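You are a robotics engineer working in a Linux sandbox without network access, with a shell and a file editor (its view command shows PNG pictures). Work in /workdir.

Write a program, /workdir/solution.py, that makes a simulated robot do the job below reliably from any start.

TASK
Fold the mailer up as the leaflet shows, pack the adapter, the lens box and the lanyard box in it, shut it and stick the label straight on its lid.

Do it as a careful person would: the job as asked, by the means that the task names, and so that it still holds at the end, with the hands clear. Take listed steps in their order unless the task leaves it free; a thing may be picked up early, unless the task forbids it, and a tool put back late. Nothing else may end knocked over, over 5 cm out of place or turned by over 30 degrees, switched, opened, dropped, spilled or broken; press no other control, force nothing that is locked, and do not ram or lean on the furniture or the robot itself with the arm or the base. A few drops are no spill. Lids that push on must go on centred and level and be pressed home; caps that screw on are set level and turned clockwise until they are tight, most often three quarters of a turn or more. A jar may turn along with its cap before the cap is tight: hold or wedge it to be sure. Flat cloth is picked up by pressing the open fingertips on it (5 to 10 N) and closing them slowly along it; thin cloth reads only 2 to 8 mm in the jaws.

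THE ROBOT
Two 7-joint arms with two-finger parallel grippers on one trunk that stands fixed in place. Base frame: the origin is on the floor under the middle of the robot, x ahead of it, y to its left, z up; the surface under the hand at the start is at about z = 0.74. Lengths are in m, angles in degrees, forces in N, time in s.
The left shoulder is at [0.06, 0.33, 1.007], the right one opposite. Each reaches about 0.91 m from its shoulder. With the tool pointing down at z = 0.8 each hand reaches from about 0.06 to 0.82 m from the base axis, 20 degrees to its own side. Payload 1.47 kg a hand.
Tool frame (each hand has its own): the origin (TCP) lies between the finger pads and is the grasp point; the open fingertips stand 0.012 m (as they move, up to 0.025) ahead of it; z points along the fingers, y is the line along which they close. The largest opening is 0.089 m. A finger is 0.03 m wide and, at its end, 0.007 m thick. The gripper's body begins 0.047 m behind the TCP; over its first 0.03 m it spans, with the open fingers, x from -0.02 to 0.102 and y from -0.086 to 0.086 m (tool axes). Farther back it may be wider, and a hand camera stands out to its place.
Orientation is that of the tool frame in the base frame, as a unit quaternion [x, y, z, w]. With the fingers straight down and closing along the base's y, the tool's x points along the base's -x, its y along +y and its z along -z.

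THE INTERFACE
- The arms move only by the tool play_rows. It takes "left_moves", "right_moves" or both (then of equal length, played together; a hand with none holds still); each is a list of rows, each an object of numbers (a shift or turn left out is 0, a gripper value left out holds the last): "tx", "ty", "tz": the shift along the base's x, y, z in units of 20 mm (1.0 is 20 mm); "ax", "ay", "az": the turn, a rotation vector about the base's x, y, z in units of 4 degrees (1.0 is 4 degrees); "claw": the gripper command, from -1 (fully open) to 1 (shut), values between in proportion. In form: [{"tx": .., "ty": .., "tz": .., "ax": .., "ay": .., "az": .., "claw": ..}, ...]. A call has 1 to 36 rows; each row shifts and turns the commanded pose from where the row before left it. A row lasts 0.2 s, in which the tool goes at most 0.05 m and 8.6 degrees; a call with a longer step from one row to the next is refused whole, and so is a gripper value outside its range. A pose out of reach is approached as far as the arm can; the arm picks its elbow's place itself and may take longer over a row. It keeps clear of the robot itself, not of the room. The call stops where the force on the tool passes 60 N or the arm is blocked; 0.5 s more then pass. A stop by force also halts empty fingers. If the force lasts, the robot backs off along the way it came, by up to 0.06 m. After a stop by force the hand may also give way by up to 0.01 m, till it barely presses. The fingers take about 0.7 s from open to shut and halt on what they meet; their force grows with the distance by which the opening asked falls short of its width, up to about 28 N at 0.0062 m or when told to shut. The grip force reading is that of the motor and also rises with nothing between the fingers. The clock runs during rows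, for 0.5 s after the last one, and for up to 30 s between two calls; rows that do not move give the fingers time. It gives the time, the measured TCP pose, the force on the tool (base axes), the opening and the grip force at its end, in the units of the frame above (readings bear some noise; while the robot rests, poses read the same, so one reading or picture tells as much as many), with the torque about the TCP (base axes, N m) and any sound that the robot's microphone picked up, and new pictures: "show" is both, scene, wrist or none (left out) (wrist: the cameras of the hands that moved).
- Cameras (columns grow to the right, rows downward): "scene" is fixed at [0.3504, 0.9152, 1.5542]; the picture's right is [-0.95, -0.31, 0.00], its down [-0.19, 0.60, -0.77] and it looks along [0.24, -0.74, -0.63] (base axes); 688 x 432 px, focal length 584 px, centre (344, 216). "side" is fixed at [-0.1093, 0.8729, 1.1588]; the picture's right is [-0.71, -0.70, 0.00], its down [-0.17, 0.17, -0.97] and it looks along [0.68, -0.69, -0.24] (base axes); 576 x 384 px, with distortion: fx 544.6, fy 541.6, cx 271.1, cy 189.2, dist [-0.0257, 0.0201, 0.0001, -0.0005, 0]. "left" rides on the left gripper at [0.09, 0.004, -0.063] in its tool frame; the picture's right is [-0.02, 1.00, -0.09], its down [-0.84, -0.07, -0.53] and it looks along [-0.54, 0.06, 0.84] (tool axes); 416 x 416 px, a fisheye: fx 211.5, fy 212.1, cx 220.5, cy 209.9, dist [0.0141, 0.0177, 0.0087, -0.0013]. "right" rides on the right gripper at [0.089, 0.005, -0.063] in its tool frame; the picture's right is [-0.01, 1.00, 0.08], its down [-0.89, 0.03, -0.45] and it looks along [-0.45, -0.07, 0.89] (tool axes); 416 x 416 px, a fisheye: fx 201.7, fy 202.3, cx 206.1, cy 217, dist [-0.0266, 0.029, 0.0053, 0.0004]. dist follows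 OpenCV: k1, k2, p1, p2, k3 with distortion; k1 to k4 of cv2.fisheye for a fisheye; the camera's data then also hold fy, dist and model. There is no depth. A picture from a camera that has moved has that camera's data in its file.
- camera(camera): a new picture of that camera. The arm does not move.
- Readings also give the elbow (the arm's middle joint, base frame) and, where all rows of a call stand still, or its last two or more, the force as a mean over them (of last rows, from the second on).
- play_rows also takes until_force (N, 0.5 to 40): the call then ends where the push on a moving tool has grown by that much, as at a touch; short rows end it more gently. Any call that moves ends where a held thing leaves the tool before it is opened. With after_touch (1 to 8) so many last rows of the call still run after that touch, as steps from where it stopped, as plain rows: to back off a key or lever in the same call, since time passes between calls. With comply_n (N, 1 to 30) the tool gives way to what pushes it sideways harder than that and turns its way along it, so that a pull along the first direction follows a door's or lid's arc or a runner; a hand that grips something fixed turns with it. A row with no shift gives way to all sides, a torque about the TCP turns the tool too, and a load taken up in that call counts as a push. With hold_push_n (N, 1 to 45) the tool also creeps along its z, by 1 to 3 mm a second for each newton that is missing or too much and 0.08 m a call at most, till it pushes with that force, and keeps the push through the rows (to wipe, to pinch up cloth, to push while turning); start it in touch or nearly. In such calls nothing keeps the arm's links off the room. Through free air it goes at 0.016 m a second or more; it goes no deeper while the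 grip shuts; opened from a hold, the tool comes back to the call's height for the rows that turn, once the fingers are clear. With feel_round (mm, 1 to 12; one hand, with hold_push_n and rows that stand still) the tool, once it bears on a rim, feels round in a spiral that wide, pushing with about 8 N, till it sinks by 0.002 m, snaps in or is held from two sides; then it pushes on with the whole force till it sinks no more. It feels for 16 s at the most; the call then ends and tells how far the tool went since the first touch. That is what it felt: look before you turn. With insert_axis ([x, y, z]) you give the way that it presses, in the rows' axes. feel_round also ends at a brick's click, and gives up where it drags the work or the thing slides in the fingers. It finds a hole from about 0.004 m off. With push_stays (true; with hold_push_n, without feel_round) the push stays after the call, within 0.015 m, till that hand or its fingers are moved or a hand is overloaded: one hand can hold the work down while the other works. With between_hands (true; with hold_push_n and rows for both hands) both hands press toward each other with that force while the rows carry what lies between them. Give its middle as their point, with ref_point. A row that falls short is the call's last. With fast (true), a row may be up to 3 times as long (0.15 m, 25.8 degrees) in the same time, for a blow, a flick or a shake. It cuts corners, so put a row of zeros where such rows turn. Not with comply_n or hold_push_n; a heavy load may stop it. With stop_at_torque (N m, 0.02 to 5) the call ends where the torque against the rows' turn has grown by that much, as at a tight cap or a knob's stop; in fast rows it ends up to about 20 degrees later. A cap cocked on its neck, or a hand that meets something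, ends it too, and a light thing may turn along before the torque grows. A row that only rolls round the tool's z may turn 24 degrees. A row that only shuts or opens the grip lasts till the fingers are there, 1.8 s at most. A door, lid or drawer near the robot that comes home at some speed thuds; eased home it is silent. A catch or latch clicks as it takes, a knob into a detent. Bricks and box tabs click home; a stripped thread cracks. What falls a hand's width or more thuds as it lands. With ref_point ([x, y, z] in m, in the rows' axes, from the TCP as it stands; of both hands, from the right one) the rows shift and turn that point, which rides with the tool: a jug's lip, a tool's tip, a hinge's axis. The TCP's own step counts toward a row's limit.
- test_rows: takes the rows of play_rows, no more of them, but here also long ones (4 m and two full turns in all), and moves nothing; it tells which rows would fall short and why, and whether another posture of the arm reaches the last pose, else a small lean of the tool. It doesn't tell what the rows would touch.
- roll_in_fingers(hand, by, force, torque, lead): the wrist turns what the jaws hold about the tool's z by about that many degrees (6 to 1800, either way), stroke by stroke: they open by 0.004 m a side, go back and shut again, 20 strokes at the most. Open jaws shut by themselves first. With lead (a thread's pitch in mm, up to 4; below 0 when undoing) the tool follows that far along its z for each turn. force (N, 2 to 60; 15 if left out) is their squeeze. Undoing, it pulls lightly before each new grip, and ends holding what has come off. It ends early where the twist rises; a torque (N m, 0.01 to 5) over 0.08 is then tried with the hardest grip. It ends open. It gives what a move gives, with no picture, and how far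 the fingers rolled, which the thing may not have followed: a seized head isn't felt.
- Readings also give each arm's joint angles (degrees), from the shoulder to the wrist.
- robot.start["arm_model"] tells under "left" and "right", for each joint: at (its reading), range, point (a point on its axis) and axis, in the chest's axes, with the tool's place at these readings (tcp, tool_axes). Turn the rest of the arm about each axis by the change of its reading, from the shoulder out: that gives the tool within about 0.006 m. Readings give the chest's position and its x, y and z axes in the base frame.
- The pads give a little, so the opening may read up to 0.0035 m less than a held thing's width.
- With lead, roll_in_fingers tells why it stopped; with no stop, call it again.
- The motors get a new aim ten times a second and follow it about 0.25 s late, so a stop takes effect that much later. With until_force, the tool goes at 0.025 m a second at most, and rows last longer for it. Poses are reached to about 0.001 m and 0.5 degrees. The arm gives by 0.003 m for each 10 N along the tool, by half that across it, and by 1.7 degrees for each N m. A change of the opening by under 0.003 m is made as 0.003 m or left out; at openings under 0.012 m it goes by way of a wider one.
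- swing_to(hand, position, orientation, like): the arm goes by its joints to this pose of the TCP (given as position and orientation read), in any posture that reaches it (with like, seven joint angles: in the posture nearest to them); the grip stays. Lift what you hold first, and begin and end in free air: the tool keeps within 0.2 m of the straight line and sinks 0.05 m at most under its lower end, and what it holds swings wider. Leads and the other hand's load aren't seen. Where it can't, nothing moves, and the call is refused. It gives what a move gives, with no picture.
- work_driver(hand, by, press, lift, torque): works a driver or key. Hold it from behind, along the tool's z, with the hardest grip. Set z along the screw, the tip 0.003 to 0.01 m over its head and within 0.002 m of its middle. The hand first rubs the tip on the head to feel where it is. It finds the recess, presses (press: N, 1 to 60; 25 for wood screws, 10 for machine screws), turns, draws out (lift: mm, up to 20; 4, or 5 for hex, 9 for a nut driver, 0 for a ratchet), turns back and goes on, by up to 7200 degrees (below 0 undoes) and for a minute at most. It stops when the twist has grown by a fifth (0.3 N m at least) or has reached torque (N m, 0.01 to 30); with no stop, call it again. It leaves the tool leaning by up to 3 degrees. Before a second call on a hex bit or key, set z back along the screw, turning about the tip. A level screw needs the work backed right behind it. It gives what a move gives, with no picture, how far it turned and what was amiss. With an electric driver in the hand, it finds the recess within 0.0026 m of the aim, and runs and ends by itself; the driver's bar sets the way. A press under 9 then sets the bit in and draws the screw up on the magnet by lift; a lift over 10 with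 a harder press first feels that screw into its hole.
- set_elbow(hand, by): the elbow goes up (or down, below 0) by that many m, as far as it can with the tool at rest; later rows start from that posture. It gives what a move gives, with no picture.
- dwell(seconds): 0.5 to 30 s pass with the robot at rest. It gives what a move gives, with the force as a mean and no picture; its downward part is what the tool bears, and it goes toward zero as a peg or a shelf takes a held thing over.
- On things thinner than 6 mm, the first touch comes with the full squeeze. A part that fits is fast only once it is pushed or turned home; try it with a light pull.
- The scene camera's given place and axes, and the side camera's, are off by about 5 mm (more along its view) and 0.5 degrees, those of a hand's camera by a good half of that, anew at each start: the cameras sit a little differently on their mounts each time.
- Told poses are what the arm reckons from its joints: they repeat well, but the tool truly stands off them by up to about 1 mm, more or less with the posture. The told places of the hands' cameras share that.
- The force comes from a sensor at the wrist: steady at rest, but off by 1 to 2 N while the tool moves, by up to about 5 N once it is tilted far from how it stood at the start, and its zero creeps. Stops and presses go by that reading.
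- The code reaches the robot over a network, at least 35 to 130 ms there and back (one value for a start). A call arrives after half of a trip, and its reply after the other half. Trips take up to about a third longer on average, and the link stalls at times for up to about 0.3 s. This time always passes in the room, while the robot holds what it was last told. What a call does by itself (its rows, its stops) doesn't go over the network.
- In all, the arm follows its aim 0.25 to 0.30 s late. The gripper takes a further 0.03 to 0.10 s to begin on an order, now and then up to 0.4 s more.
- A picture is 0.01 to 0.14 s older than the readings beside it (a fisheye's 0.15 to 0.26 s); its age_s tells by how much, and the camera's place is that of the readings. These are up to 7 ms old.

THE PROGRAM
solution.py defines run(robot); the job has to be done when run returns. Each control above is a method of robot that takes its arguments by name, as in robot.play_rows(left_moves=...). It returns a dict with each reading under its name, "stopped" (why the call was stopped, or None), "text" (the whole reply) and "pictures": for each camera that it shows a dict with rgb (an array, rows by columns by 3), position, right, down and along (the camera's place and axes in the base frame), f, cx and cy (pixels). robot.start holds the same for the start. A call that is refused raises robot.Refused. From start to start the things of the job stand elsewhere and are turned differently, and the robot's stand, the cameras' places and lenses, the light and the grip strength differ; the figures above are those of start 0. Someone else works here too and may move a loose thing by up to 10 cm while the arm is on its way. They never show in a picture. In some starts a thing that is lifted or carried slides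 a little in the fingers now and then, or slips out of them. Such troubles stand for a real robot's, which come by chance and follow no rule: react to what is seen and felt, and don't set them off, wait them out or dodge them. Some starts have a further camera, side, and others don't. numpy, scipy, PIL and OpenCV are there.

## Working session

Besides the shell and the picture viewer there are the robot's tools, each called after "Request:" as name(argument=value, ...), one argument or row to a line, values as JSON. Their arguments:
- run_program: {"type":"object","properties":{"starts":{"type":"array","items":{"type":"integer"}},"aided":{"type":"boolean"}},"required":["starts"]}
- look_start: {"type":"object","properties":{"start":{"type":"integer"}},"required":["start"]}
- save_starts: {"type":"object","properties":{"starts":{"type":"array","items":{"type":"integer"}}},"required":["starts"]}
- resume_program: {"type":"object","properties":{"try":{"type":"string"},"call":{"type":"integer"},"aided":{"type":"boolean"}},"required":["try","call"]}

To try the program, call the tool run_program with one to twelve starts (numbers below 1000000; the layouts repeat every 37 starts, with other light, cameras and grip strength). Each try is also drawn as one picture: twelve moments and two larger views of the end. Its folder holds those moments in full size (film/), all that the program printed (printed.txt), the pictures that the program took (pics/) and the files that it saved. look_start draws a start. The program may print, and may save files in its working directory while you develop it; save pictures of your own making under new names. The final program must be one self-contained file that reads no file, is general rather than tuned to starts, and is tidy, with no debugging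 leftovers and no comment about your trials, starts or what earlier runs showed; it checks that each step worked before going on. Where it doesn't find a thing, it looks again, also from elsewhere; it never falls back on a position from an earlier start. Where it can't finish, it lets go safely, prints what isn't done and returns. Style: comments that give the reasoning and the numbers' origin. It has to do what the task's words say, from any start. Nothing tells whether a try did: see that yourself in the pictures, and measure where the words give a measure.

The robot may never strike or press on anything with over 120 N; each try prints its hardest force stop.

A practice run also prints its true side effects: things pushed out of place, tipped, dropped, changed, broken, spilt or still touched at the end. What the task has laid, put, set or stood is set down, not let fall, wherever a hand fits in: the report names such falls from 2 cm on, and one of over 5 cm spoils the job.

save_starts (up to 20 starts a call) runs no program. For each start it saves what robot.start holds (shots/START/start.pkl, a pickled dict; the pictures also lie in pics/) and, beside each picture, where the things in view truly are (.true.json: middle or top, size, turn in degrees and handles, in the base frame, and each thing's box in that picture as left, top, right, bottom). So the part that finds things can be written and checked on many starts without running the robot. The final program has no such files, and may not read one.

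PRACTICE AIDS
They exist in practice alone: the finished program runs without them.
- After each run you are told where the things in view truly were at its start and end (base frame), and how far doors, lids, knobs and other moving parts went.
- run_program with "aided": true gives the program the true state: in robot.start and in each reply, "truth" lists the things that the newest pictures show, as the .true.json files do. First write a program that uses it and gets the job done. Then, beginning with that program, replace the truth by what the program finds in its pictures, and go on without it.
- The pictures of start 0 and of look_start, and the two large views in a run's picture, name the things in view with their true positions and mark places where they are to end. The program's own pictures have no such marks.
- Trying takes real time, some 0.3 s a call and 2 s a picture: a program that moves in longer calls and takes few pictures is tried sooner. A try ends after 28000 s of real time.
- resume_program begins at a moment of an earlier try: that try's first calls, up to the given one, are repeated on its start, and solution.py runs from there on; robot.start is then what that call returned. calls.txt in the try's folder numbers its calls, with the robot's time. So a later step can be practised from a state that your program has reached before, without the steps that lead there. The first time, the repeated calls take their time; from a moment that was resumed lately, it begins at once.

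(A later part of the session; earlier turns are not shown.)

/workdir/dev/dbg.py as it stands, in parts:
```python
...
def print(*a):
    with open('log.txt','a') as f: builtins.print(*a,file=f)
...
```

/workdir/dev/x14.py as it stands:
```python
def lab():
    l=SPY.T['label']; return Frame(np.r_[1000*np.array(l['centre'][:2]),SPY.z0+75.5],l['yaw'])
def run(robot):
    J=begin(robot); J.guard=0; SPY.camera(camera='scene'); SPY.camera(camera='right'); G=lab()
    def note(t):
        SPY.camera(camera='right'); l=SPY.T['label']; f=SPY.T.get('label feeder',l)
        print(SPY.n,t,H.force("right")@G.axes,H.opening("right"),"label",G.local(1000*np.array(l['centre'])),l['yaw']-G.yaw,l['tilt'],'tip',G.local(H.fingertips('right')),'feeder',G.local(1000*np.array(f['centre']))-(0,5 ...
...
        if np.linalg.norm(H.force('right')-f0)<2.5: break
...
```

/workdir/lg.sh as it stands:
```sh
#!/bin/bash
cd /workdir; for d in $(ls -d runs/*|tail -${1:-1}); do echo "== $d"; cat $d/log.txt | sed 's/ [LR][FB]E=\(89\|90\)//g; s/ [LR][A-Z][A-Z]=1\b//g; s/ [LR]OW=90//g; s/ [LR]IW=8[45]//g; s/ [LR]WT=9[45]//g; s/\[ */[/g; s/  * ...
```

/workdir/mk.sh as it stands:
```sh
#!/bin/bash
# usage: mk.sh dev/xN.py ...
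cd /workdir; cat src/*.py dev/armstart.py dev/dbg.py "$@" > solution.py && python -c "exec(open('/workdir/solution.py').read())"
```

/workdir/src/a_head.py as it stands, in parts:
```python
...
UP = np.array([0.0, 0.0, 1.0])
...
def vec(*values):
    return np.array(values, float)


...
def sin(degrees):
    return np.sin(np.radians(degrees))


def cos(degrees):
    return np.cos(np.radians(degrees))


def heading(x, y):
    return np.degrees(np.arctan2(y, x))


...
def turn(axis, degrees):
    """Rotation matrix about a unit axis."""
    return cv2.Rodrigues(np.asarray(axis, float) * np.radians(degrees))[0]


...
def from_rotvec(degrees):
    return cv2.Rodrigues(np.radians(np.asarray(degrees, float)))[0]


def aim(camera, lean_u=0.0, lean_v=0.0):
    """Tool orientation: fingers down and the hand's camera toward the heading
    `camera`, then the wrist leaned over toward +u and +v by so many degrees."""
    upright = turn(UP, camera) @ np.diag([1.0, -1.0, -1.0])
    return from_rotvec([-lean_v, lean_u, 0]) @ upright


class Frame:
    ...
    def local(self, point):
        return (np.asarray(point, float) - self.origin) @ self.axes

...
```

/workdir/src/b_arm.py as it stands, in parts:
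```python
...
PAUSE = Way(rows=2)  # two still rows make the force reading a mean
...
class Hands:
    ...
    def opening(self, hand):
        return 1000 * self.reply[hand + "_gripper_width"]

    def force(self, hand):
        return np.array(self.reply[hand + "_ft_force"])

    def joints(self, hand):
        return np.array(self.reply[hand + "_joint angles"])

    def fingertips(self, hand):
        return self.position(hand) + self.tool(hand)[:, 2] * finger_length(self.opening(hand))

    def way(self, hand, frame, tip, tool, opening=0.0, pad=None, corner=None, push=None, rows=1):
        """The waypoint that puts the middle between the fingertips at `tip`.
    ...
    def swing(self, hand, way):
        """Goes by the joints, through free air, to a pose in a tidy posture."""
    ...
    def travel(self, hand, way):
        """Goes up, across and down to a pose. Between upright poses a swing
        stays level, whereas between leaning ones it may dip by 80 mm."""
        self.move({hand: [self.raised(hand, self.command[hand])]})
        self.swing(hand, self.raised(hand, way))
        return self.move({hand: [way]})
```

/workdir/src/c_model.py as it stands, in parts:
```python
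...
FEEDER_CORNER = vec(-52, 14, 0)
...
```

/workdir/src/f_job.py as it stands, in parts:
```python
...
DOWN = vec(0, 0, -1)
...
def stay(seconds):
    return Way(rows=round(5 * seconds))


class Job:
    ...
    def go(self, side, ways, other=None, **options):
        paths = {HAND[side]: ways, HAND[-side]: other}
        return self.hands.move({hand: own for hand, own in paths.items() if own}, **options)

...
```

Request:
run_program(
  starts=[0,1,2,3],
  aided=true,
)

```text
start 0: the program ran to its end; ended at 21 s after 17 calls; force stops 0; side effects: wo label is still touched; picture: runs/049_start0/film.png
truly, at the start (base frame, m): mailer middle [0.585, -0.047, 0.741], turned -89.0 degrees; adapter middle [0.747, 0.438, 0.756], turned 23.0 degrees; mailer inside top [0.589, -0.047, 0.743], turned -89.0 degrees; lens box middle [0.664, 0.383, 0.754], turned 123.0 degrees; lanyard box middle [0.58, 0.317, 0.752], turned 15.0 degrees; label middle [0.601, -0.356, 0.815], turned -122.0 degrees; mailer front wall middle [0.509, -0.048, 0.741], turned to 0.0 degrees (shut 90.0, open 0.0); mailer right outer wall middle [0.586, -0.169, 0.741], turned to -0.0 degrees (shut 90.0, open 0.0); mailer right front ear middle [0.512, -0.158, 0.741], turned to -0.0 degrees (shut 90.0, open 0.0); mailer back wall middle [0.66, -0.045, 0.741], turned to -0.0 degrees (shut 90.0, open 0.0); mailer right wall top middle [0.587, -0.201, 0.741], turned to -0.0 degrees (shut 90.0, open 0.0); mailer right back ear middle [0.66, -0.155, 0.741], turned to 0.0 degrees (shut 90.0, open 0.0); mailer right inner wall middle [0.587, -0.233, 0.741], turned to -0.0 degrees (shut 90.0, open 0.0); mailer left front ear middle [0.509, 0.062, 0.741], turned to -0.0 degrees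 (shut 90.0, open 0.0); mailer left outer wall middle [0.583, 0.076, 0.741], turned to -0.0 degrees (shut 90.0, open 0.0); mailer lid middle [0.734, -0.044, 0.741], turned to -0.0 degrees (shut 90.0, open 0.0)
truly, at the end (base frame, m): mailer middle [0.585, -0.047, 0.741], turned -89.0 degrees; adapter middle [0.747, 0.438, 0.756], turned 23.0 degrees; mailer inside top [0.589, -0.047, 0.743], turned -89.0 degrees; lens box middle [0.664, 0.383, 0.754], turned 123.0 degrees; lanyard box middle [0.58, 0.317, 0.752], turned 15.0 degrees; label middle [0.524, -0.308, 0.851], turned -125.0 degrees; label feeder middle [0.553, -0.328, 0.796], turned -125.0 degrees; mailer right inner wall middle [0.587, -0.233, 0.741], turned to -0.0 degrees (shut 90.0, open 0.0); mailer right wall top middle [0.587, -0.201, 0.741], turned to -0.0 degrees (shut 90.0, open 0.0); mailer right front ear middle [0.512, -0.158, 0.741], turned to -0.0 degrees (shut 90.0, open 0.0); mailer right outer wall middle [0.586, -0.169, 0.741], turned to -0.0 degrees (shut 90.0, open 0.0); mailer right back ear middle [0.66, -0.155, 0.741], turned to 0.0 degrees (shut 90.0, open 0.0); mailer front wall middle [0.509, -0.048, 0.741], turned to 0.0 degrees (shut 90.0, open 0.0); mailer right lid wing middle [0.735, -0.147, 0.741], turned to 0.0 degrees (shut 90.0, open 0.0); mailer back wall middle [0.66, -0.045, 0.741], turned to -0.0 degrees (shut 90.0, open 0.0); mailer lid middle [0.734, -0.044, 0.741], turned to -0.0 degrees (shut 90.0, open 0.0)
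truly, parts that move: mailer front wall turns from 90 (shut) to 0 (open) degrees: 0 at the start, 0 to 0 on the way, 0 at the end; mailer right outer wall turns from 90 (shut) to 0 (open) degrees: -0 at the start, -0 to -0 on the way, -0 at the end; mailer right front ear turns from 90 (shut) to 0 (open) degrees: -0 at the start, -0 to -0 on the way, -0 at the end; mailer back wall turns from 90 (shut) to 0 (open) degrees: -0 at the start, -0 to -0 on the way, -0 at the end; mailer right wall top turns from 90 (shut) to 0 (open) degrees: -0 at the start, -0 to -0 on the way, -0 at the end; mailer right back ear turns from 90 (shut) to 0 (open) degrees: 0 at the start, 0 to 0 on the way, 0 at the end; mailer right inner wall turns from 90 (shut) to 0 (open) degrees: -0 at the start, -0 to -0 on the way, -0 at the end; mailer left front ear turns from 90 (shut) to 0 (open) degrees: -0 at the start, -0 to -0 on the way, -0 at the end

start 1: the program ran to its end; ended at 19 s after 17 calls; force stops 0; side effects: wo label is still touched; picture: runs/049_start1/film.png
truly, at the start (base frame, m): mailer middle [0.59, 0.006, 0.739], turned -81.0 degrees; adapter middle [0.588, 0.291, 0.754], turned -144.0 degrees; mailer inside top [0.594, 0.007, 0.74], turned -81.0 degrees; lens box middle [0.515, 0.351, 0.753], turned 38.0 degrees; lanyard box middle [0.673, 0.26, 0.75], turned 44.0 degrees; label middle [0.653, -0.31, 0.813], turned -67.0 degrees; mailer right front ear middle [0.534, -0.113, 0.739], turned to -0.0 degrees (shut 90.0, open 0.0); mailer front wall middle [0.516, -0.005, 0.739], turned to 0.0 degrees (shut 90.0, open 0.0); mailer right outer wall middle [0.609, -0.115, 0.739], turned to -0.0 degrees (shut 90.0, open 0.0); mailer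 right wall top middle [0.614, -0.147, 0.739], turned to -0.0 degrees (shut 90.0, open 0.0); mailer left front ear middle [0.501, 0.104, 0.739], turned to -0.0 degrees (shut 90.0, open 0.0); mailer right inner wall middle [0.618, -0.178, 0.739], turned to -0.0 degrees (shut 90.0, open 0.0); mailer right back ear middle [0.68, -0.091, 0.739], turned to 0.0 degrees (shut 90.0, open 0.0); mailer back wall middle [0.665, 0.018, 0.739], turned to -0.0 degrees (shut 90.0, open 0.0); mailer left outer wall middle [0.572, 0.127, 0.739], turned to -0.0 degrees (shut 90.0, open 0.0); mailer left wall top middle [0.567, 0.159, 0.739], turned to -0.0 degrees (shut 90.0, open 0.0)
truly, at the end (base frame, m): mailer middle [0.59, 0.006, 0.739], turned -81.0 degrees; adapter middle [0.588, 0.291, 0.754], turned -144.0 degrees; mailer inside top [0.594, 0.007, 0.74], turned -81.0 degrees; lens box middle [0.515, 0.351, 0.753], turned 38.0 degrees; lanyard box middle [0.673, 0.26, 0.75], turned 44.0 degrees; label middle [0.572, -0.346, 0.816], turned -74.0 degrees; label feeder middle [0.623, -0.332, 0.775], turned -74.0 degrees; mailer right inner wall middle [0.618, -0.178, 0.739], turned to -0.0 degrees (shut 90.0, open 0.0); mailer right wall top middle [0.614, -0.147, 0.739], turned to -0.0 degrees (shut 90.0, open 0.0); mailer right front ear middle [0.534, -0.113, 0.739], turned to -0.0 degrees (shut 90.0, open 0.0); mailer right outer wall middle [0.609, -0.115, 0.739], turned to -0.0 degrees (shut 90.0, open 0.0); mailer right back ear middle [0.68, -0.091, 0.739], turned to 0.0 degrees (shut 90.0, open 0.0); mailer front wall middle [0.516, -0.005, 0.739], turned to 0.0 degrees (shut 90.0, open 0.0); mailer right lid wing middle [0.753, -0.073, 0.739], turned to 0.0 degrees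 (shut 90.0, open 0.0); mailer left front ear middle [0.501, 0.104, 0.739], turned to -0.0 degrees (shut 90.0, open 0.0); mailer left inner wall middle [0.563, 0.191, 0.739], turned to -0.0 degrees (shut 90.0, open 0.0)
truly, parts that move: mailer right front ear turns from 90 (shut) to 0 (open) degrees: -0 at the start, -0 to -0 on the way, -0 at the end; mailer front wall turns from 90 (shut) to 0 (open) degrees: 0 at the start, 0 to 0 on the way, 0 at the end; mailer right outer wall turns from 90 (shut) to 0 (open) degrees: -0 at the start, -0 to -0 on the way, -0 at the end; mailer right wall top turns from 90 (shut) to 0 (open) degrees: -0 at the start, -0 to -0 on the way, -0 at the end; mailer left front ear turns from 90 (shut) to 0 (open) degrees: -0 at the start, -0 to -0 on the way, -0 at the end; mailer right inner wall turns from 90 (shut) to 0 (open) degrees: -0 at the start, -0 to -0 on the way, -0 at the end; mailer right back ear turns from 90 (shut) to 0 (open) degrees: 0 at the start, 0 to 0 on the way, 0 at the end; mailer back wall turns from 90 (shut) to 0 (open) degrees: -0 at the start, -0 to -0 on the way, -0 at the end

start 2: the program ran to its end; ended at 28 s after 21 calls; force stops 0; side effects: wo label is still touched; picture: runs/049_start2/film.png
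truly, at the start (base frame, m): mailer middle [0.526, -0.071, 0.748], turned -128.0 degrees; adapter middle [0.55, 0.285, 0.764], turned -17.0 degrees; mailer inside top [0.529, -0.074, 0.749], turned -128.0 degrees; lens box middle [0.616, 0.309, 0.761], turned 13.0 degrees; lanyard box middle [0.735, 0.339, 0.759], turned -112.0 degrees; label middle [0.542, -0.425, 0.822], turned -84.0 degrees; mailer right wall top middle [0.429, -0.193, 0.748], turned to -0.0 degrees (shut 90.0, open 0.0); mailer right outer wall middle [0.449, -0.167, 0.748], turned to -0.0 degrees (shut 90.0, open 0.0); mailer right inner wall middle [0.41, -0.217, 0.748], turned to -0.0 degrees (shut 90.0, open 0.0); mailer right front ear middle [0.399, -0.112, 0.748], turned to -0.0 degrees (shut 90.0, open 0.0); mailer right back ear middle [0.515, -0.204, 0.748], turned to 0.0 degrees (shut 90.0, open 0.0); mailer front wall middle [0.467, -0.025, 0.748], turned to 0.0 degrees (shut 90.0, open 0.0); mailer right lid wing middle [0.579, -0.245, 0.748], turned to 0.0 degrees (shut 90.0, open 0.0); mailer back wall middle [0.585, -0.118, 0.748], turned to -0.0 degrees (shut 90.0, open 0.0); mailer lid middle [0.643, -0.164, 0.748], turned to -0.0 degrees (shut 90.0, open 0.0); mailer left front ear middle [0.536, 0.061, 0.748], turned to -0.0 degrees (shut 90.0, open 0.0)
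truly, at the end (base frame, m): mailer middle [0.526, -0.071, 0.748], turned -128.0 degrees; adapter middle [0.55, 0.285, 0.764], turned -17.0 degrees; mailer inside top [0.529, -0.074, 0.749], turned -128.0 degrees; lens box middle [0.616, 0.309, 0.761], turned 13.0 degrees; lanyard box middle [0.735, 0.339, 0.759], turned -112.0 degrees; label middle [0.54, -0.425, 0.833], turned -84.0 degrees; label feeder middle [0.59, -0.419, 0.788], turned -84.0 degrees; mailer right lid wing middle [0.579, -0.245, 0.748], turned to 0.0 degrees (shut 90.0, open 0.0); mailer right back ear middle [0.515, -0.204, 0.748], turned to 0.0 degrees (shut 90.0, open 0.0); mailer right inner wall middle [0.41, -0.217, 0.748], turned to -0.0 degrees (shut 90.0, open 0.0); mailer right wall top middle [0.429, -0.193, 0.748], turned to -0.0 degrees (shut 90.0, open 0.0); mailer right outer wall middle [0.449, -0.167, 0.748], turned to -0.0 degrees (shut 90.0, open 0.0); mailer tuck flap middle [0.698, -0.208, 0.748], turned to -0.0 degrees (shut 90.0, open 0.0); mailer lid middle [0.643, -0.164, 0.748], turned to -0.0 degrees (shut 90.0, open 0.0); mailer back wall middle [0.585, -0.118, 0.748], turned to -0.0 degrees (shut 90.0, open 0.0); mailer right front ear middle [0.399, -0.112, 0.748], turned to -0.0 degrees (shut 90.0, open 0.0)
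truly, parts that move: mailer right wall top turns from 90 (shut) to 0 (open) degrees: -0 at the start, -0 to -0 on the way, -0 at the end; mailer right outer wall turns from 90 (shut) to 0 (open) degrees: -0 at the start, -0 to -0 on the way, -0 at the end; mailer right inner wall turns from 90 (shut) to 0 (open) degrees: -0 at the start, -0 to -0 on the way, -0 at the end; mailer right front ear turns from 90 (shut) to 0 (open) degrees: -0 at the start, -0 to -0 on the way, -0 at the end; mailer right back ear turns from 90 (shut) to 0 (open) degrees: 0 at the start, 0 to 0 on the way, 0 at the end; mailer front wall turns from 90 (shut) to 0 (open) degrees: 0 at the start, 0 to 0 on the way, 0 at the end; mailer right lid wing turns from 90 (shut) to 0 (open) degrees: 0 at the start, 0 to 0 on the way, 0 at the end; mailer back wall turns from 90 (shut) to 0 (open) degrees: -0 at the start, -0 to -0 on the way, -0 at the end

start 3: the program ran to its end; ended at 19 s after 17 calls; force stops 0; side effects: wo label is still touched; picture: runs/049_start3/film.png
truly, at the start (base frame, m): mailer middle [0.532, 0.009, 0.741], turned -115.0 degrees; adapter middle [0.497, 0.399, 0.756], turned 119.0 degrees; mailer inside top [0.535, 0.008, 0.743], turned -115.0 degrees; lens box middle [0.401, 0.361, 0.755], turned 22.0 degrees; lanyard box middle [0.597, 0.384, 0.752], turned -85.0 degrees; label middle [0.628, -0.334, 0.815], turned -52.0 degrees; mailer right front ear middle [0.418, -0.058, 0.741], turned to -0.0 degrees (shut 90.0, open 0.0); mailer right outer wall middle [0.479, -0.101, 0.741], turned to -0.0 degrees (shut 90.0, open 0.0); mailer right wall top middle [0.466, -0.131, 0.741], turned to -0.0 degrees (shut 90.0, open 0.0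); mailer front wall middle [0.464, 0.042, 0.741], turned to 0.0 degrees (shut 90.0, open 0.0); mailer right inner wall middle [0.452, -0.159, 0.741], turned to -0.0 degrees (shut 90.0, open 0.0); mailer right back ear middle [0.552, -0.122, 0.741], turned to 0.0 degrees (shut 90.0, open 0.0); mailer back wall middle [0.6, -0.023, 0.741], turned to -0.0 degrees (shut 90.0, open 0.0); picking tray middle [0.505, 0.377, 0.744], turned -78.0 degrees; mailer right lid wing middle [0.623, -0.147, 0.741], turned to 0.0 degrees (shut 90.0, open 0.0); mailer left front ear middle [0.512, 0.14, 0.741], turned to -0.0 degrees (shut 90.0, open 0.0)
truly, at the end (base frame, m): mailer middle [0.532, 0.009, 0.741], turned -115.0 degrees; adapter middle [0.497, 0.399, 0.756], turned 119.0 degrees; mailer inside top [0.535, 0.008, 0.743], turned -115.0 degrees; lens box middle [0.401, 0.361, 0.755], turned 22.0 degrees; lanyard box middle [0.597, 0.384, 0.752], turned -85.0 degrees; label middle [0.557, -0.388, 0.828], turned -49.0 degrees; label feeder middle [0.594, -0.356, 0.782], turned -49.0 degrees; mailer right inner wall middle [0.452, -0.159, 0.741], turned to -0.0 degrees (shut 90.0, open 0.0); mailer right lid wing middle [0.623, -0.147, 0.741], turned to 0.0 degrees (shut 90.0, open 0.0); mailer right wall top middle [0.466, -0.131, 0.741], turned to -0.0 degrees (shut 90.0, open 0.0); mailer right back ear middle [0.552, -0.122, 0.741], turned to 0.0 degrees (shut 90.0, open 0.0); picking tray middle [0.505, 0.377, 0.744], turned -78.0 degrees; mailer right outer wall middle [0.479, -0.101, 0.741], turned to -0.0 degrees (shut 90.0, open 0.0); mailer right front ear middle [0.418, -0.058, 0.741], turned to -0.0 degrees (shut 90.0, open 0.0); mailer left front ear middle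 [0.512, 0.14, 0.741], turned to -0.0 degrees (shut 90.0, open 0.0); mailer left inner wall middle [0.611, 0.178, 0.741], turned to -0.0 degrees (shut 90.0, open 0.0)
truly, parts that move: mailer right front ear turns from 90 (shut) to 0 (open) degrees: -0 at the start, -0 to -0 on the way, -0 at the end; mailer right outer wall turns from 90 (shut) to 0 (open) degrees: -0 at the start, -0 to -0 on the way, -0 at the end; mailer right wall top turns from 90 (shut) to 0 (open) degrees: -0 at the start, -0 to -0 on the way, -0 at the end; mailer front wall turns from 90 (shut) to 0 (open) degrees: 0 at the start, 0 to 0 on the way, 0 at the end; mailer right inner wall turns from 90 (shut) to 0 (open) degrees: -0 at the start, -0 to -0 on the way, -0 at the end; mailer right back ear turns from 90 (shut) to 0 (open) degrees: 0 at the start, 0 to 0 on the way, 0 at the end; mailer back wall turns from 90 (shut) to 0 (open) degrees: -0 at the start, -0 to -0 on the way, -0 at the end; mailer right lid wing turns from 90 (shut) to 0 (open) degrees: 0 at the start, 0 to 0 on the way, 0 at the end
```

```bash
cd /workdir && ./lg.sh 4
```

```text
== runs/049_start0
7 pinched [-0.1 -1.5 0. ] 0.3 label [0. 0. 3.5] 0.0 0 tip [0.6 -11.1 -0.1] feeder [-0.1 -0. -0.5] 0.0 0
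9 pre (0, 0, 14) (0, -1, 0.3) [0.9 3.3 -12.8] 0.3 label [-0.5 0.8 11.5] 0.0 4 tip [0.4 -10.7 9. ] feeder [0.1 -2.2 4.5] 0.0 4
11 tug 12 [0.5 3.2 -13. ] 0.3 label [-0. -9.4 13.5] 0.0 6 tip [0.6 -21.7 12.9] feeder [0. -15.3 5.5] 0.0 6
13 tug 18 [-0.5 3.3 -12.8] 0.3 label [-0.5 -27.5 18.5] -1.0 9 tip [0.1 -40. 19.2] feeder [0.5 -35. 8.5] -1.0 9
15 tug 26 [-0.3 3.7 -14.3] 0.3 label [-0.7 -53.5 25.5] -2.0 13 tip [-0.6 -66.3 26.7] feeder [0.2 -64.7 12.5] -2.0 13
17 tug 36 [-0.2 3.5 -15. ] 0.3 label [0.1 -90.7 35.5] -3.0 22 tip [0.3 -102.9 40.4] feeder [1.7 -108.5 18.5] -3.0 22
== runs/049_start1
7 pinched [0.1 -0.8 3. ] 0.5 label [0.4 0.9 3.5] 0.0 0 tip [-0.1 -11.3 1. ] feeder [0.7 -0.1 0.5] 0.0 0
9 pre (0, -4, 0) (0, -1, 0) [1.8 6.8 0. ] 0.5 label [0.4 0.9 3.5] 0.0 0 tip [-0.1 -11.4 1. ] feeder [0.7 -0.1 0.5] 0.0 0
11 tug 12 [1.6 10.3 0. ] 0.5 label [0.2 -9.8 3.5] -1.0 0 tip [-0.8 -21.5 1. ] feeder [0.9 -9.9 0.5] -1.0 0
13 tug 18 [0.7 11.4 0.1] 0.8 label [-1.1 -25.6 3.5] -2.0 0 tip [-2. -38.5 1. ] feeder [1.5 -26.5 0.5] -2.0 0
15 tug 26 [0.7 8.4 0.1] 0.8 label [1.5 -52.8 3.5] -5.0 0 tip [-0.8 -66.1 1.5] feeder [6.3 -53.5 0.5] -5.0 0
17 tug 36 [0.8 7.5 0.8] 1.3 label [1.5 -88.6 3.5] -7.0 0 tip [-0.5 -102.3 1.5] feeder [8.5 -89.2 0.5] -7.0 0
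== runs/049_start2
7 pinched [-0.2 4.3 1. ] 0.5 label [0. 0. 3.5] 0.0 0 tip [0.5 -11. 1. ] feeder [-0.5 -0.7 0.5] 0.0 0
9 pre (0, 0, 8) (0, 0, 1) [1.1 2.5 -12.3] 0.5 label [0.1 1. 4.5] 0.0 0 tip [0.5 -10.9 1.9] feeder [-0.5 -0.7 0.5] 0.0 0
11 tug 12 [1.2 2.5 -12.9] 0.5 label [0.1 1. 14.5] 0.0 6 tip [0.5 -10.2 14.1] feeder [-0.8 -3.6 6.5] 0.0 6
14 tug 18 [1.3 1. -11.8] 0.5 label [-0.9 1.1 22.5] 0.0 11 tip [0.3 -10.5 23. ] feeder [-0.3 -7.7 10.5] 0.0 11
17 tug 26 [0.5 1.6 -12.5] 0.5 label [-1. 0.1 30.5] 0.0 17 tip [0. -10.6 33.1] feeder [-0.9 -13.7 15.5] 0.0 17
20 tug 36 [0.8 1.1 -12.8] 0.5 label [-0.1 -1. 38.5] 0.0 24 tip [0.6 -10.9 43.5] feeder [0.4 -20.9 20.5] 0.0 24
== runs/049_start3
7 pinched [-0.2 -0.5 1. ] 0.5 label [0. 0. 3.5] 0.0 0 tip [0.4 -11.5 0. ] feeder [-0.1 0.4 -0.5] 0.0 0
9 pre (0, 0, 14) (0, -1, 0) [1.2 5.5 -12.9] 0.5 label [-1.6 1.2 9.5] 0.0 4 tip [-1.3 -10.5 7.8] feeder [-1.4 -1.2 3.5] 0.0 4
11 tug 12 [-1.2 4.2 -11.8] 0.5 label [-3. -10.3 9.5] 0.0 3 tip [-2.9 -22.2 7.3] feeder [-2.8 -12.7 3.5] 0.0 3
13 tug 18 [-1.1 3.8 -11.5] 0.5 label [-2.3 -27.4 10.5] 1.0 4 tip [-2.4 -40.7 9. ] feeder [-3.4 -31.3 3.5] 1.0 4
15 tug 26 [0.2 4. -11.9] 0.5 label [-2. -53. 11.5] 2.0 5 tip [-1.5 -65.8 10.8] feeder [-3.1 -56.9 4.5] 2.0 5
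17 tug 36 [-1.3 2. -10. ] 0.7 label [-1.2 -89.2 12.5] 3.0 5 tip [-0.4 -102.4 11.7] feeder [-3.6 -93.3 4.5] 3.0 5
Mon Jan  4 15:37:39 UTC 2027
```

```bash
cd /workdir
python - <<'E'
s=open('dev/x14.py').read()
s=s[:s.index('    tool=aim(0,0,-70)')]+'''    def w(v,z=0,o=0,a=4,u=0,**k): return H.way('right',G,vec(u,v,z),aim(0,0,a-90),o,**k)
    H.travel('right',w(-80,30,20,25)); J.go(1,[w(-45,2,20),PAUSE]); f0=H.force('right'); print(H.joints('right'))
    for v in (-8,-6.5,-5,-3.5):
        J.go(1,[w(v,0,16,rows=4),w(v,rows=4),PAUSE]); note(f'pinched {v}')
        J.go(1,[w(v-3,7,rows=3),stay(1)]); note('  lift')
        if np.linalg.norm(H.force('right')-f0)<2.5: break
        J.go(1,[w(v,rows=3),w(v,0,16,rows=2)])
'''
open('dev/x14.py','w').write(s)
E
./mk.sh dev/aid.py dev/x14.py
```

```text
(no output)
```

Request:
run_program(
  starts=[0],
  aided=true,
)

```text
start 0: the program ran to its end; ended at 44 s after 26 calls; force stops 0; side effects: wo label feed is still touched; wo label is still touched; picture: runs/050_start0/film.png
truly, at the start (base frame, m): mailer middle [0.585, -0.047, 0.741], turned -89.0 degrees; adapter middle [0.747, 0.438, 0.756], turned 23.0 degrees; mailer inside top [0.589, -0.047, 0.743], turned -89.0 degrees; lens box middle [0.664, 0.383, 0.754], turned 123.0 degrees; lanyard box middle [0.58, 0.317, 0.752], turned 15.0 degrees; label middle [0.601, -0.356, 0.815], turned -122.0 degrees; mailer front wall middle [0.509, -0.048, 0.741], turned to 0.0 degrees (shut 90.0, open 0.0); mailer right outer wall middle [0.586, -0.169, 0.741], turned to -0.0 degrees (shut 90.0, open 0.0); mailer right front ear middle [0.512, -0.158, 0.741], turned to -0.0 degrees (shut 90.0, open 0.0); mailer back wall middle [0.66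, -0.045, 0.741], turned to -0.0 degrees (shut 90.0, open 0.0); mailer right wall top middle [0.587, -0.201, 0.741], turned to -0.0 degrees (shut 90.0, open 0.0); mailer right back ear middle [0.66, -0.155, 0.741], turned to 0.0 degrees (shut 90.0, open 0.0); mailer right inner wall middle [0.587, -0.233, 0.741], turned to -0.0 degrees (shut 90.0, open 0.0); mailer left front ear middle [0.509, 0.062, 0.741], turned to -0.0 degrees (shut 90.0, open 0.0); mailer left outer wall middle [0.583, 0.076, 0.741], turned to -0.0 degrees (shut 90.0, open 0.0); mailer lid middle [0.734, -0.044, 0.741], turned to -0.0 degrees (shut 90.0, open 0.0)
truly, at the end (base frame, m): mailer middle [0.585, -0.047, 0.741], turned -89.0 degrees; adapter middle [0.747, 0.438, 0.756], turned 23.0 degrees; mailer inside top [0.589, -0.047, 0.743], turned -89.0 degrees; lens box middle [0.664, 0.383, 0.754], turned 123.0 degrees; lanyard box middle [0.58, 0.317, 0.752], turned 15.0 degrees; label middle [0.6, -0.355, 0.815], turned -122.0 degrees; label feeder middle [0.645, -0.383, 0.777], turned -122.0 degrees; mailer right inner wall middle [0.587, -0.233, 0.741], turned to -0.0 degrees (shut 90.0, open 0.0); mailer right wall top middle [0.587, -0.201, 0.741], turned to -0.0 degrees (shut 90.0, open 0.0); mailer right outer wall middle [0.586, -0.169, 0.741], turned to -0.0 degrees (shut 90.0, open 0.0); mailer right front ear middle [0.512, -0.158, 0.741], turned to -0.0 degrees (shut 90.0, open 0.0); mailer right back ear middle [0.66, -0.155, 0.741], turned to 0.0 degrees (shut 90.0, open 0.0); mailer right lid wing middle [0.735, -0.147, 0.741], turned to 0.0 degrees (shut 90.0, open 0.0); mailer front wall middle [0.509, -0.048, 0.741], turned to 0.0 degrees (shut 90.0, open 0.0);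 mailer back wall middle [0.66, -0.045, 0.741], turned to -0.0 degrees (shut 90.0, open 0.0); mailer lid middle [0.734, -0.044, 0.741], turned to -0.0 degrees (shut 90.0, open 0.0)
truly, parts that move: mailer front wall turns from 90 (shut) to 0 (open) degrees: 0 at the start, 0 to 0 on the way, 0 at the end; mailer right outer wall turns from 90 (shut) to 0 (open) degrees: -0 at the start, -0 to -0 on the way, -0 at the end; mailer right front ear turns from 90 (shut) to 0 (open) degrees: -0 at the start, -0 to -0 on the way, -0 at the end; mailer back wall turns from 90 (shut) to 0 (open) degrees: -0 at the start, -0 to -0 on the way, -0 at the end; mailer right wall top turns from 90 (shut) to 0 (open) degrees: -0 at the start, -0 to -0 on the way, -0 at the end; mailer right back ear turns from 90 (shut) to 0 (open) degrees: 0 at the start, 0 to 0 on the way, 0 at the end; mailer right inner wall turns from 90 (shut) to 0 (open) degrees: -0 at the start, -0 to -0 on the way, -0 at the end; mailer left front ear turns from 90 (shut) to 0 (open) degrees: -0 at the start, -0 to -0 on the way, -0 at the end
```

```bash
cd /workdir && ./lg.sh 1
```

```text
== runs/050_start0
[-72.9 -103. 126.9 145.9 53.7 -14.2 162.9]
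8 pinched -8 [0.4 0. -0.5] 0.3 label [0. 0. 0.5] 0.0 0 tip [0.2 -8.6 -0.6] feeder [-0.1 -0. -0.5] 0.0 0
10 lift [-0.1 4.4 -10.5] 0.3 label [0.5 -0.8 0.5] 0.0 0 tip [0.1 -9.5 -0.4] feeder [0.4 -0.8 -0.5] 0.0 0
13 pinched -6.5 [1.3 0.1 -0.2] 0.3 label [0.5 -0.8 0.5] 0.0 0 tip [0.4 -7. -0.6] feeder [0.4 -0.8 -0.5] 0.0 0
15 lift [0.2 4.8 -12. ] 0.8 label [-0.3 -1.4 0.5] 0.0 0 tip [-0.1 -7.6 -0.7] feeder [-0.4 -1.4 -0.5] 0.0 0
18 pinched -5 [1. -7.8 -0.5] 0.3 label [-0.3 -1.4 0.5] 0.0 0 tip [-0.4 -7.4 -0.6] feeder [-0.4 -1.4 -0.5] 0.0 0
20 lift [-0.1 2.8 -11.1] 0.3 label [-0.8 -0.5 1.5] 0.0 1 tip [-0.3 -6.6 0.9] feeder [-0.4 -1.4 0.5] 0.0 1
23 pinched -3.5 [0.5 -10.2 -0.4] 0.3 label [-0.8 -0.5 1.5] 0.0 0 tip [-0.4 -6.9 0.3] feeder [-0.4 -1.4 0.5] 0.0 0
25 lift [-0.4 2.1 -11.8] 0.3 label [-0.5 0.8 4.5] 0.0 2 tip [-0.4 -4.8 3.3] feeder [-0.1 -0. 1.5] 0.0 2
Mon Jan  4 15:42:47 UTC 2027
```

```bash
cd /workdir
python - <<'E'
s=open('dev/x14.py').read()
s=s[:s.index('    def w(v,z=0')]+'''    def w(p=(0,0,0),r=(0,0,0),o=0,a=15,back=0,**k):
        t=from_rotvec(r)@aim(0,0,a-90); return H.way('right',G,vec(0,-10,0)+p-(2+back)*t[:,2],t,o,**k)
    H.swing('right',w((0,0,10),a=35,o=26,back=70)); J.go(1,[w(o=26,back=35),w(o=26,rows=3),w(rows=4),PAUSE]); f0=H.force('right'); print(H.joints('right'))
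    def probe(t):
        J.go(1,[w(rows=3),w((0,-1,4),rows=2),PAUSE])
        if np.linalg.norm(H.force('right')-f0)<2: note('FREE after '+t); raise SystemExit
    for t,k in (('side+',dict(p=(7,0,0))),('side-',dict(p=(-7,0,0))),('roll+',dict(r=(0,12,0))),('roll-',dict(r=(0,-12,0))),('yaw+',dict(r=(0,0,6))),('yaw-',dict(r=(0,0,-6))),('level',dict(a=-4)),('in',dict(a=0,p=(0,4,0)))):
        J.go(1,[w(rows=3,**k),stay(1)]); note(t); print('     ',H.reply['right_ft_torque']@G.axes*1000); probe(t)
    J.go(1,[w(rows=2),w(o=26),w(o=26,back=50),w((0,0,20),a=35,back=70)])
    t=aim(90,0,-10); d=lambda v,z,**k:H.way('right',G,(0,v,z),t,0,corner=vec(0,1,0),**k)
    H.travel('right',d(-18,40))
    for v,z in ((-18,-4),(-16,-10),(-13,-16)): J.go(1,[d(v,z,rows=4),stay(1)]); note(f'down {z}')
    J.go(1,[d(-40,-16),d(-40,30),d(30,30),d(30,1,rows=3),d(30,0,push=12*DOWN,rows=3),PAUSE]); note('pressed')
    J.go(1,[d(20,0,push=12*DOWN,rows=5),PAUSE]); note('dragged')
    J.go(1,[d(20,0,push=40*DOWN,rows=5),d(0,0,push=40*DOWN,rows=8),PAUSE]); note('dragged 40')
    J.go(1,[d(10,30,rows=5),PAUSE]); note('up')
'''
open('dev/x14.py','w').write(s)
E
./mk.sh dev/aid.py dev/x14.py
```

```text
(no output)
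```

Request:
run_program(
  starts=[0],
  aided=true,
)

```text
start 0: the program ran to its end; ended at 71 s after 46 calls; force stops 0; side effects: none; picture: runs/051_start0/film.png
truly, at the start (base frame, m): mailer middle [0.585, -0.047, 0.741], turned -89.0 degrees; adapter middle [0.747, 0.438, 0.756], turned 23.0 degrees; mailer inside top [0.589, -0.047, 0.743], turned -89.0 degrees; lens box middle [0.664, 0.383, 0.754], turned 123.0 degrees; lanyard box middle [0.58, 0.317, 0.752], turned 15.0 degrees; label middle [0.601, -0.356, 0.815], turned -122.0 degrees; mailer front wall middle [0.509, -0.048, 0.741], turned to 0.0 degrees (shut 90.0, open 0.0); mailer right outer wall middle [0.586, -0.169, 0.741], turned to -0.0 degrees (shut 90.0, open 0.0); mailer right front ear middle [0.512, -0.158, 0.741], turned to -0.0 degrees (shut 90.0, open 0.0); mailer back wall middle [0.66, -0.045, 0.741], turned to -0.0 degrees (shut 90.0, open 0.0); mailer right wall top middle [0.587, -0.201, 0.741], turned to -0.0 degrees (shut 90.0, open 0.0); mailer right back ear middle [0.66, -0.155, 0.741], turned to 0.0 degrees (shut 90.0, open 0.0); mailer right inner wall middle [0.587, -0.233, 0.741], turned to -0.0 degrees (shut 90.0, open 0.0); mailer left front ear middle [0.509, 0.062, 0.741], turned to -0.0 degrees (shut 90.0, open 0.0); mailer left outer wall middle [0.583, 0.076, 0.741], turned to -0.0 degrees (shut 90.0, open 0.0); mailer lid middle [0.734, -0.044, 0.741], turned to -0.0 degrees (shut 90.0, open 0.0)
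truly, at the end (base frame, m): mailer middle [0.585, -0.047, 0.741], turned -89.0 degrees; adapter middle [0.747, 0.438, 0.756], turned 23.0 degrees; mailer inside top [0.589, -0.047, 0.743], turned -89.0 degrees; lens box middle [0.664, 0.383, 0.754], turned 123.0 degrees; lanyard box middle [0.58, 0.317, 0.752], turned 15.0 degrees; label middle [0.599, -0.355, 0.815], turned -122.0 degrees; label feeder middle [0.644, -0.383, 0.777], turned -122.0 degrees; mailer right inner wall middle [0.587, -0.233, 0.741], turned to -0.0 degrees (shut 90.0, open 0.0); mailer right wall top middle [0.587, -0.201, 0.741], turned to -0.0 degrees (shut 90.0, open 0.0); mailer right outer wall middle [0.586, -0.169, 0.741], turned to -0.0 degrees (shut 90.0, open 0.0); mailer right back ear middle [0.66, -0.155, 0.741], turned to 0.0 degrees (shut 90.0, open 0.0); mailer right front ear middle [0.512, -0.158, 0.741], turned to -0.0 degrees (shut 90.0, open 0.0); mailer right lid wing middle [0.735, -0.147, 0.741], turned to 0.0 degrees (shut 90.0, open 0.0); mailer back wall middle [0.66, -0.045, 0.741], turned to -0.0 degrees (shut 90.0, open 0.0); mailer front wall middle [0.509, -0.048, 0.741], turned to 0.0 degrees (shut 90.0, open 0.0); mailer lid middle [0.734, -0.044, 0.741], turned to -0.0 degrees (shut 90.0, open 0.0)
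truly, parts that move: mailer front wall turns from 90 (shut) to 0 (open) degrees: 0 at the start, 0 to 0 on the way, 0 at the end; mailer right outer wall turns from 90 (shut) to 0 (open) degrees: -0 at the start, -0 to -0 on the way, -0 at the end; mailer right front ear turns from 90 (shut) to 0 (open) degrees: -0 at the start, -0 to -0 on the way, -0 at the end; mailer back wall turns from 90 (shut) to 0 (open) degrees: -0 at the start, -0 to -0 on the way, -0 at the end; mailer right wall top turns from 90 (shut) to 0 (open) degrees: -0 at the start, -0 to -0 on the way, -0 at the end; mailer right back ear turns from 90 (shut) to 0 (open) degrees: 0 at the start, 0 to 0 on the way, 0 at the end; mailer right inner wall turns from 90 (shut) to 0 (open) degrees: -0 at the start, -0 to -0 on the way, -0 at the end; mailer left front ear turns from 90 (shut) to 0 (open) degrees: -0 at the start, -0 to -0 on the way, -0 at the end
```

```bash
cd /workdir && ./lg.sh 1
```

```text
== runs/051_start0
[5.3 21.2 11. 142.4 -127.8 67.1 -106.2]
6 side+ [-6.4 -1.3 -0.4] 0.3 label [1.4 -0.3 2.5] 1.0 0 tip [1.2 -13. 0.6] feeder [0.4 -0.8 -0.5] 1.0 0
 [-25.4 -15.9 160. ]
9 side- [9.7 -9.6 -0.2] 0.3 label [-1.7 -1.1 2.5] -1.0 0 tip [-2. -14. 0.5] feeder [-1.3 -1.9 -0.5] -1.0 0
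 [-89. -8.5 -280. ]
12 roll+ [-0.9 -7.5 -3.5] 5.1000000000000005 label [0.2 -2.2 4.5] 0.0 0 tip [-0. -14.5 0.3] feeder [0.1 -2.2 -0.5] 0.0 0
 [-96.5 -732.4 0. ]
15 roll- [1.1 -4.5 -5.2] 5.1000000000000005 label [0.5 -0.8 3.5] 1.0 0 tip [0.5 -12.4 0.1] feeder [0.4 -0.8 -0.5] 1.0 0
 [-161. 748.4 -10. ]
18 yaw+ [4. -4.3 -4.6] 0.3 label [1.9 -1.2 2.5] 1.0 0 tip [1.8 -12.4 0.1] feeder [0.4 -0.8 -0.5] 1.0 0
 [-129.3 320.1 -470. ]
21 yaw- [-2.8 -2.9 -5.9] 0.3 label [-1.7 -1.1 2.5] -1.0 0 tip [-2.8 -13.2 0.1] feeder [-1.3 -1.9 -0.5] -1.0 0
 [-153.7 -320.1 440. ]
24 level [2.8 -8.3 -3.6] 0.3 label [0.7 -3.1 -0.5] 0.0 0 tip [0.2 -14.3 -0.4] feeder [0.1 -2.2 -0.5] 0.0 0
 [-59.4 -37.1 -190. ]
27 in [4.1 -14.7 -1.4] 0.3 label [0.2 -2.2 0.5] 0.0 0 tip [-0.2 -14. 0.7] feeder [0.1 -2.2 0.5] 0.0 0
 [-1.1 -36. -130. ]
34 down -4 [0.1 -0.3 -0.1] 0.0 label [0.2 -2.2 -6.5] 0.0 0 tip [-0.2 -32.7 -6.6] feeder [0.1 -2.2 -0.5] 0.0 0
36 down -10 [0. -0.2 -0.1] 0.0 label [0.2 -2.2 -9.5] 0.0 0 tip [0.2 -31. -12.3] feeder [0.1 -2.2 -0.5] 0.0 0
38 down -16 [0.1 -0.2 -0.2] 0.0 label [0.2 -2.2 -9.5] 0.0 0 tip [0.5 -28.1 -19.2] feeder [0.1 -2.2 -0.5] 0.0 0
40 pressed [1.9 -3.8 19.6] 0.0 label [0.2 -2.2 -0.5] 0.0 0 tip [-0.4 15.8 2.3] feeder [0.1 -2.2 -0.5] 0.0 0
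42 dragged [0. 8.5 14.8] 0.0 label [0.2 -2.2 -0.5] 0.0 0 tip [-0.1 12.1 2.4] feeder [0.1 -2.2 -0.5] 0.0 0
44 dragged 40 [1.2 9.1 37.8] 0.0 label [0.2 -21.1 -3.5] 0.0 14 tip [0. -7.1 0.5] feeder [-0.2 -13. 11.5] 0.0 14
46 up [-0.1 -0.2 -0.4] 0.0 label [0.2 -2.2 -0.5] 0.0 0 tip [-0.2 -5.5 27.2] feeder [0.1 -2.2 -0.5] 0.0 0
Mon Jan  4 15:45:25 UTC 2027
```

```bash
cd /workdir
python - <<'E'
s=open('dev/x14.py').read()
s=s[:s.index('    def w(p=(0,0,0)')]+'''    def w(v,z=0,o=0,a=10,u=-18,**k): return H.way('right',G,vec(u,v,z),aim(0,0,a-90),o,**k)
    H.swing('right',w(-80,50,20,35)); J.go(1,[w(-45,6,20),PAUSE]); f0=H.force('right')
    J.go(1,[w(-7.5,0,20,rows=4),w(-7.5,rows=4),PAUSE]); note('pinched'); print(H.joints('right'))
    toward=min(50,heading(*(FEEDER_CORNER-G.local(H.arms['left'].shoulder))[:2]))
    spot=vec(-45-15*sin(toward)-5*cos(toward),14,0); finger=turn(UP,toward)@aim(90,-50)
    def holding(z,**k): return H.way('left',G,spot+z*UP,finger,corner=DOWN,**k)
    H.travel('left',holding(25)); J.go(-1,[holding(0,rows=4),holding(0,push=24*DOWN,rows=6),PAUSE]); print(H.force('left'))
    try: J.go(-1,[stay(2)],hold_push_n=42,insert_axis=[0,0,-1],push_stays=True)
    except SPY.Refused as e:
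        print(e)
        for f in (28,32,36,40):
            if J.go(-1,[holding(0,push=f*DOWN,rows=2),PAUSE]): break
    print(H.force('left'))
    for z in range(8,60,2):
        J.go(1,[w(-7.5,z,rows=2),PAUSE]); print(z,(H.force('right')-f0)@G.axes,H.opening('right'),G.local(H.fingertips('right')),H.force('left')[2])
        if np.linalg.norm(H.force('right')-f0)<4: break
    note('end')
'''
open('dev/x14.py','w').write(s)
E
./mk.sh dev/aid.py dev/x14.py
```

```text
(no output)
```

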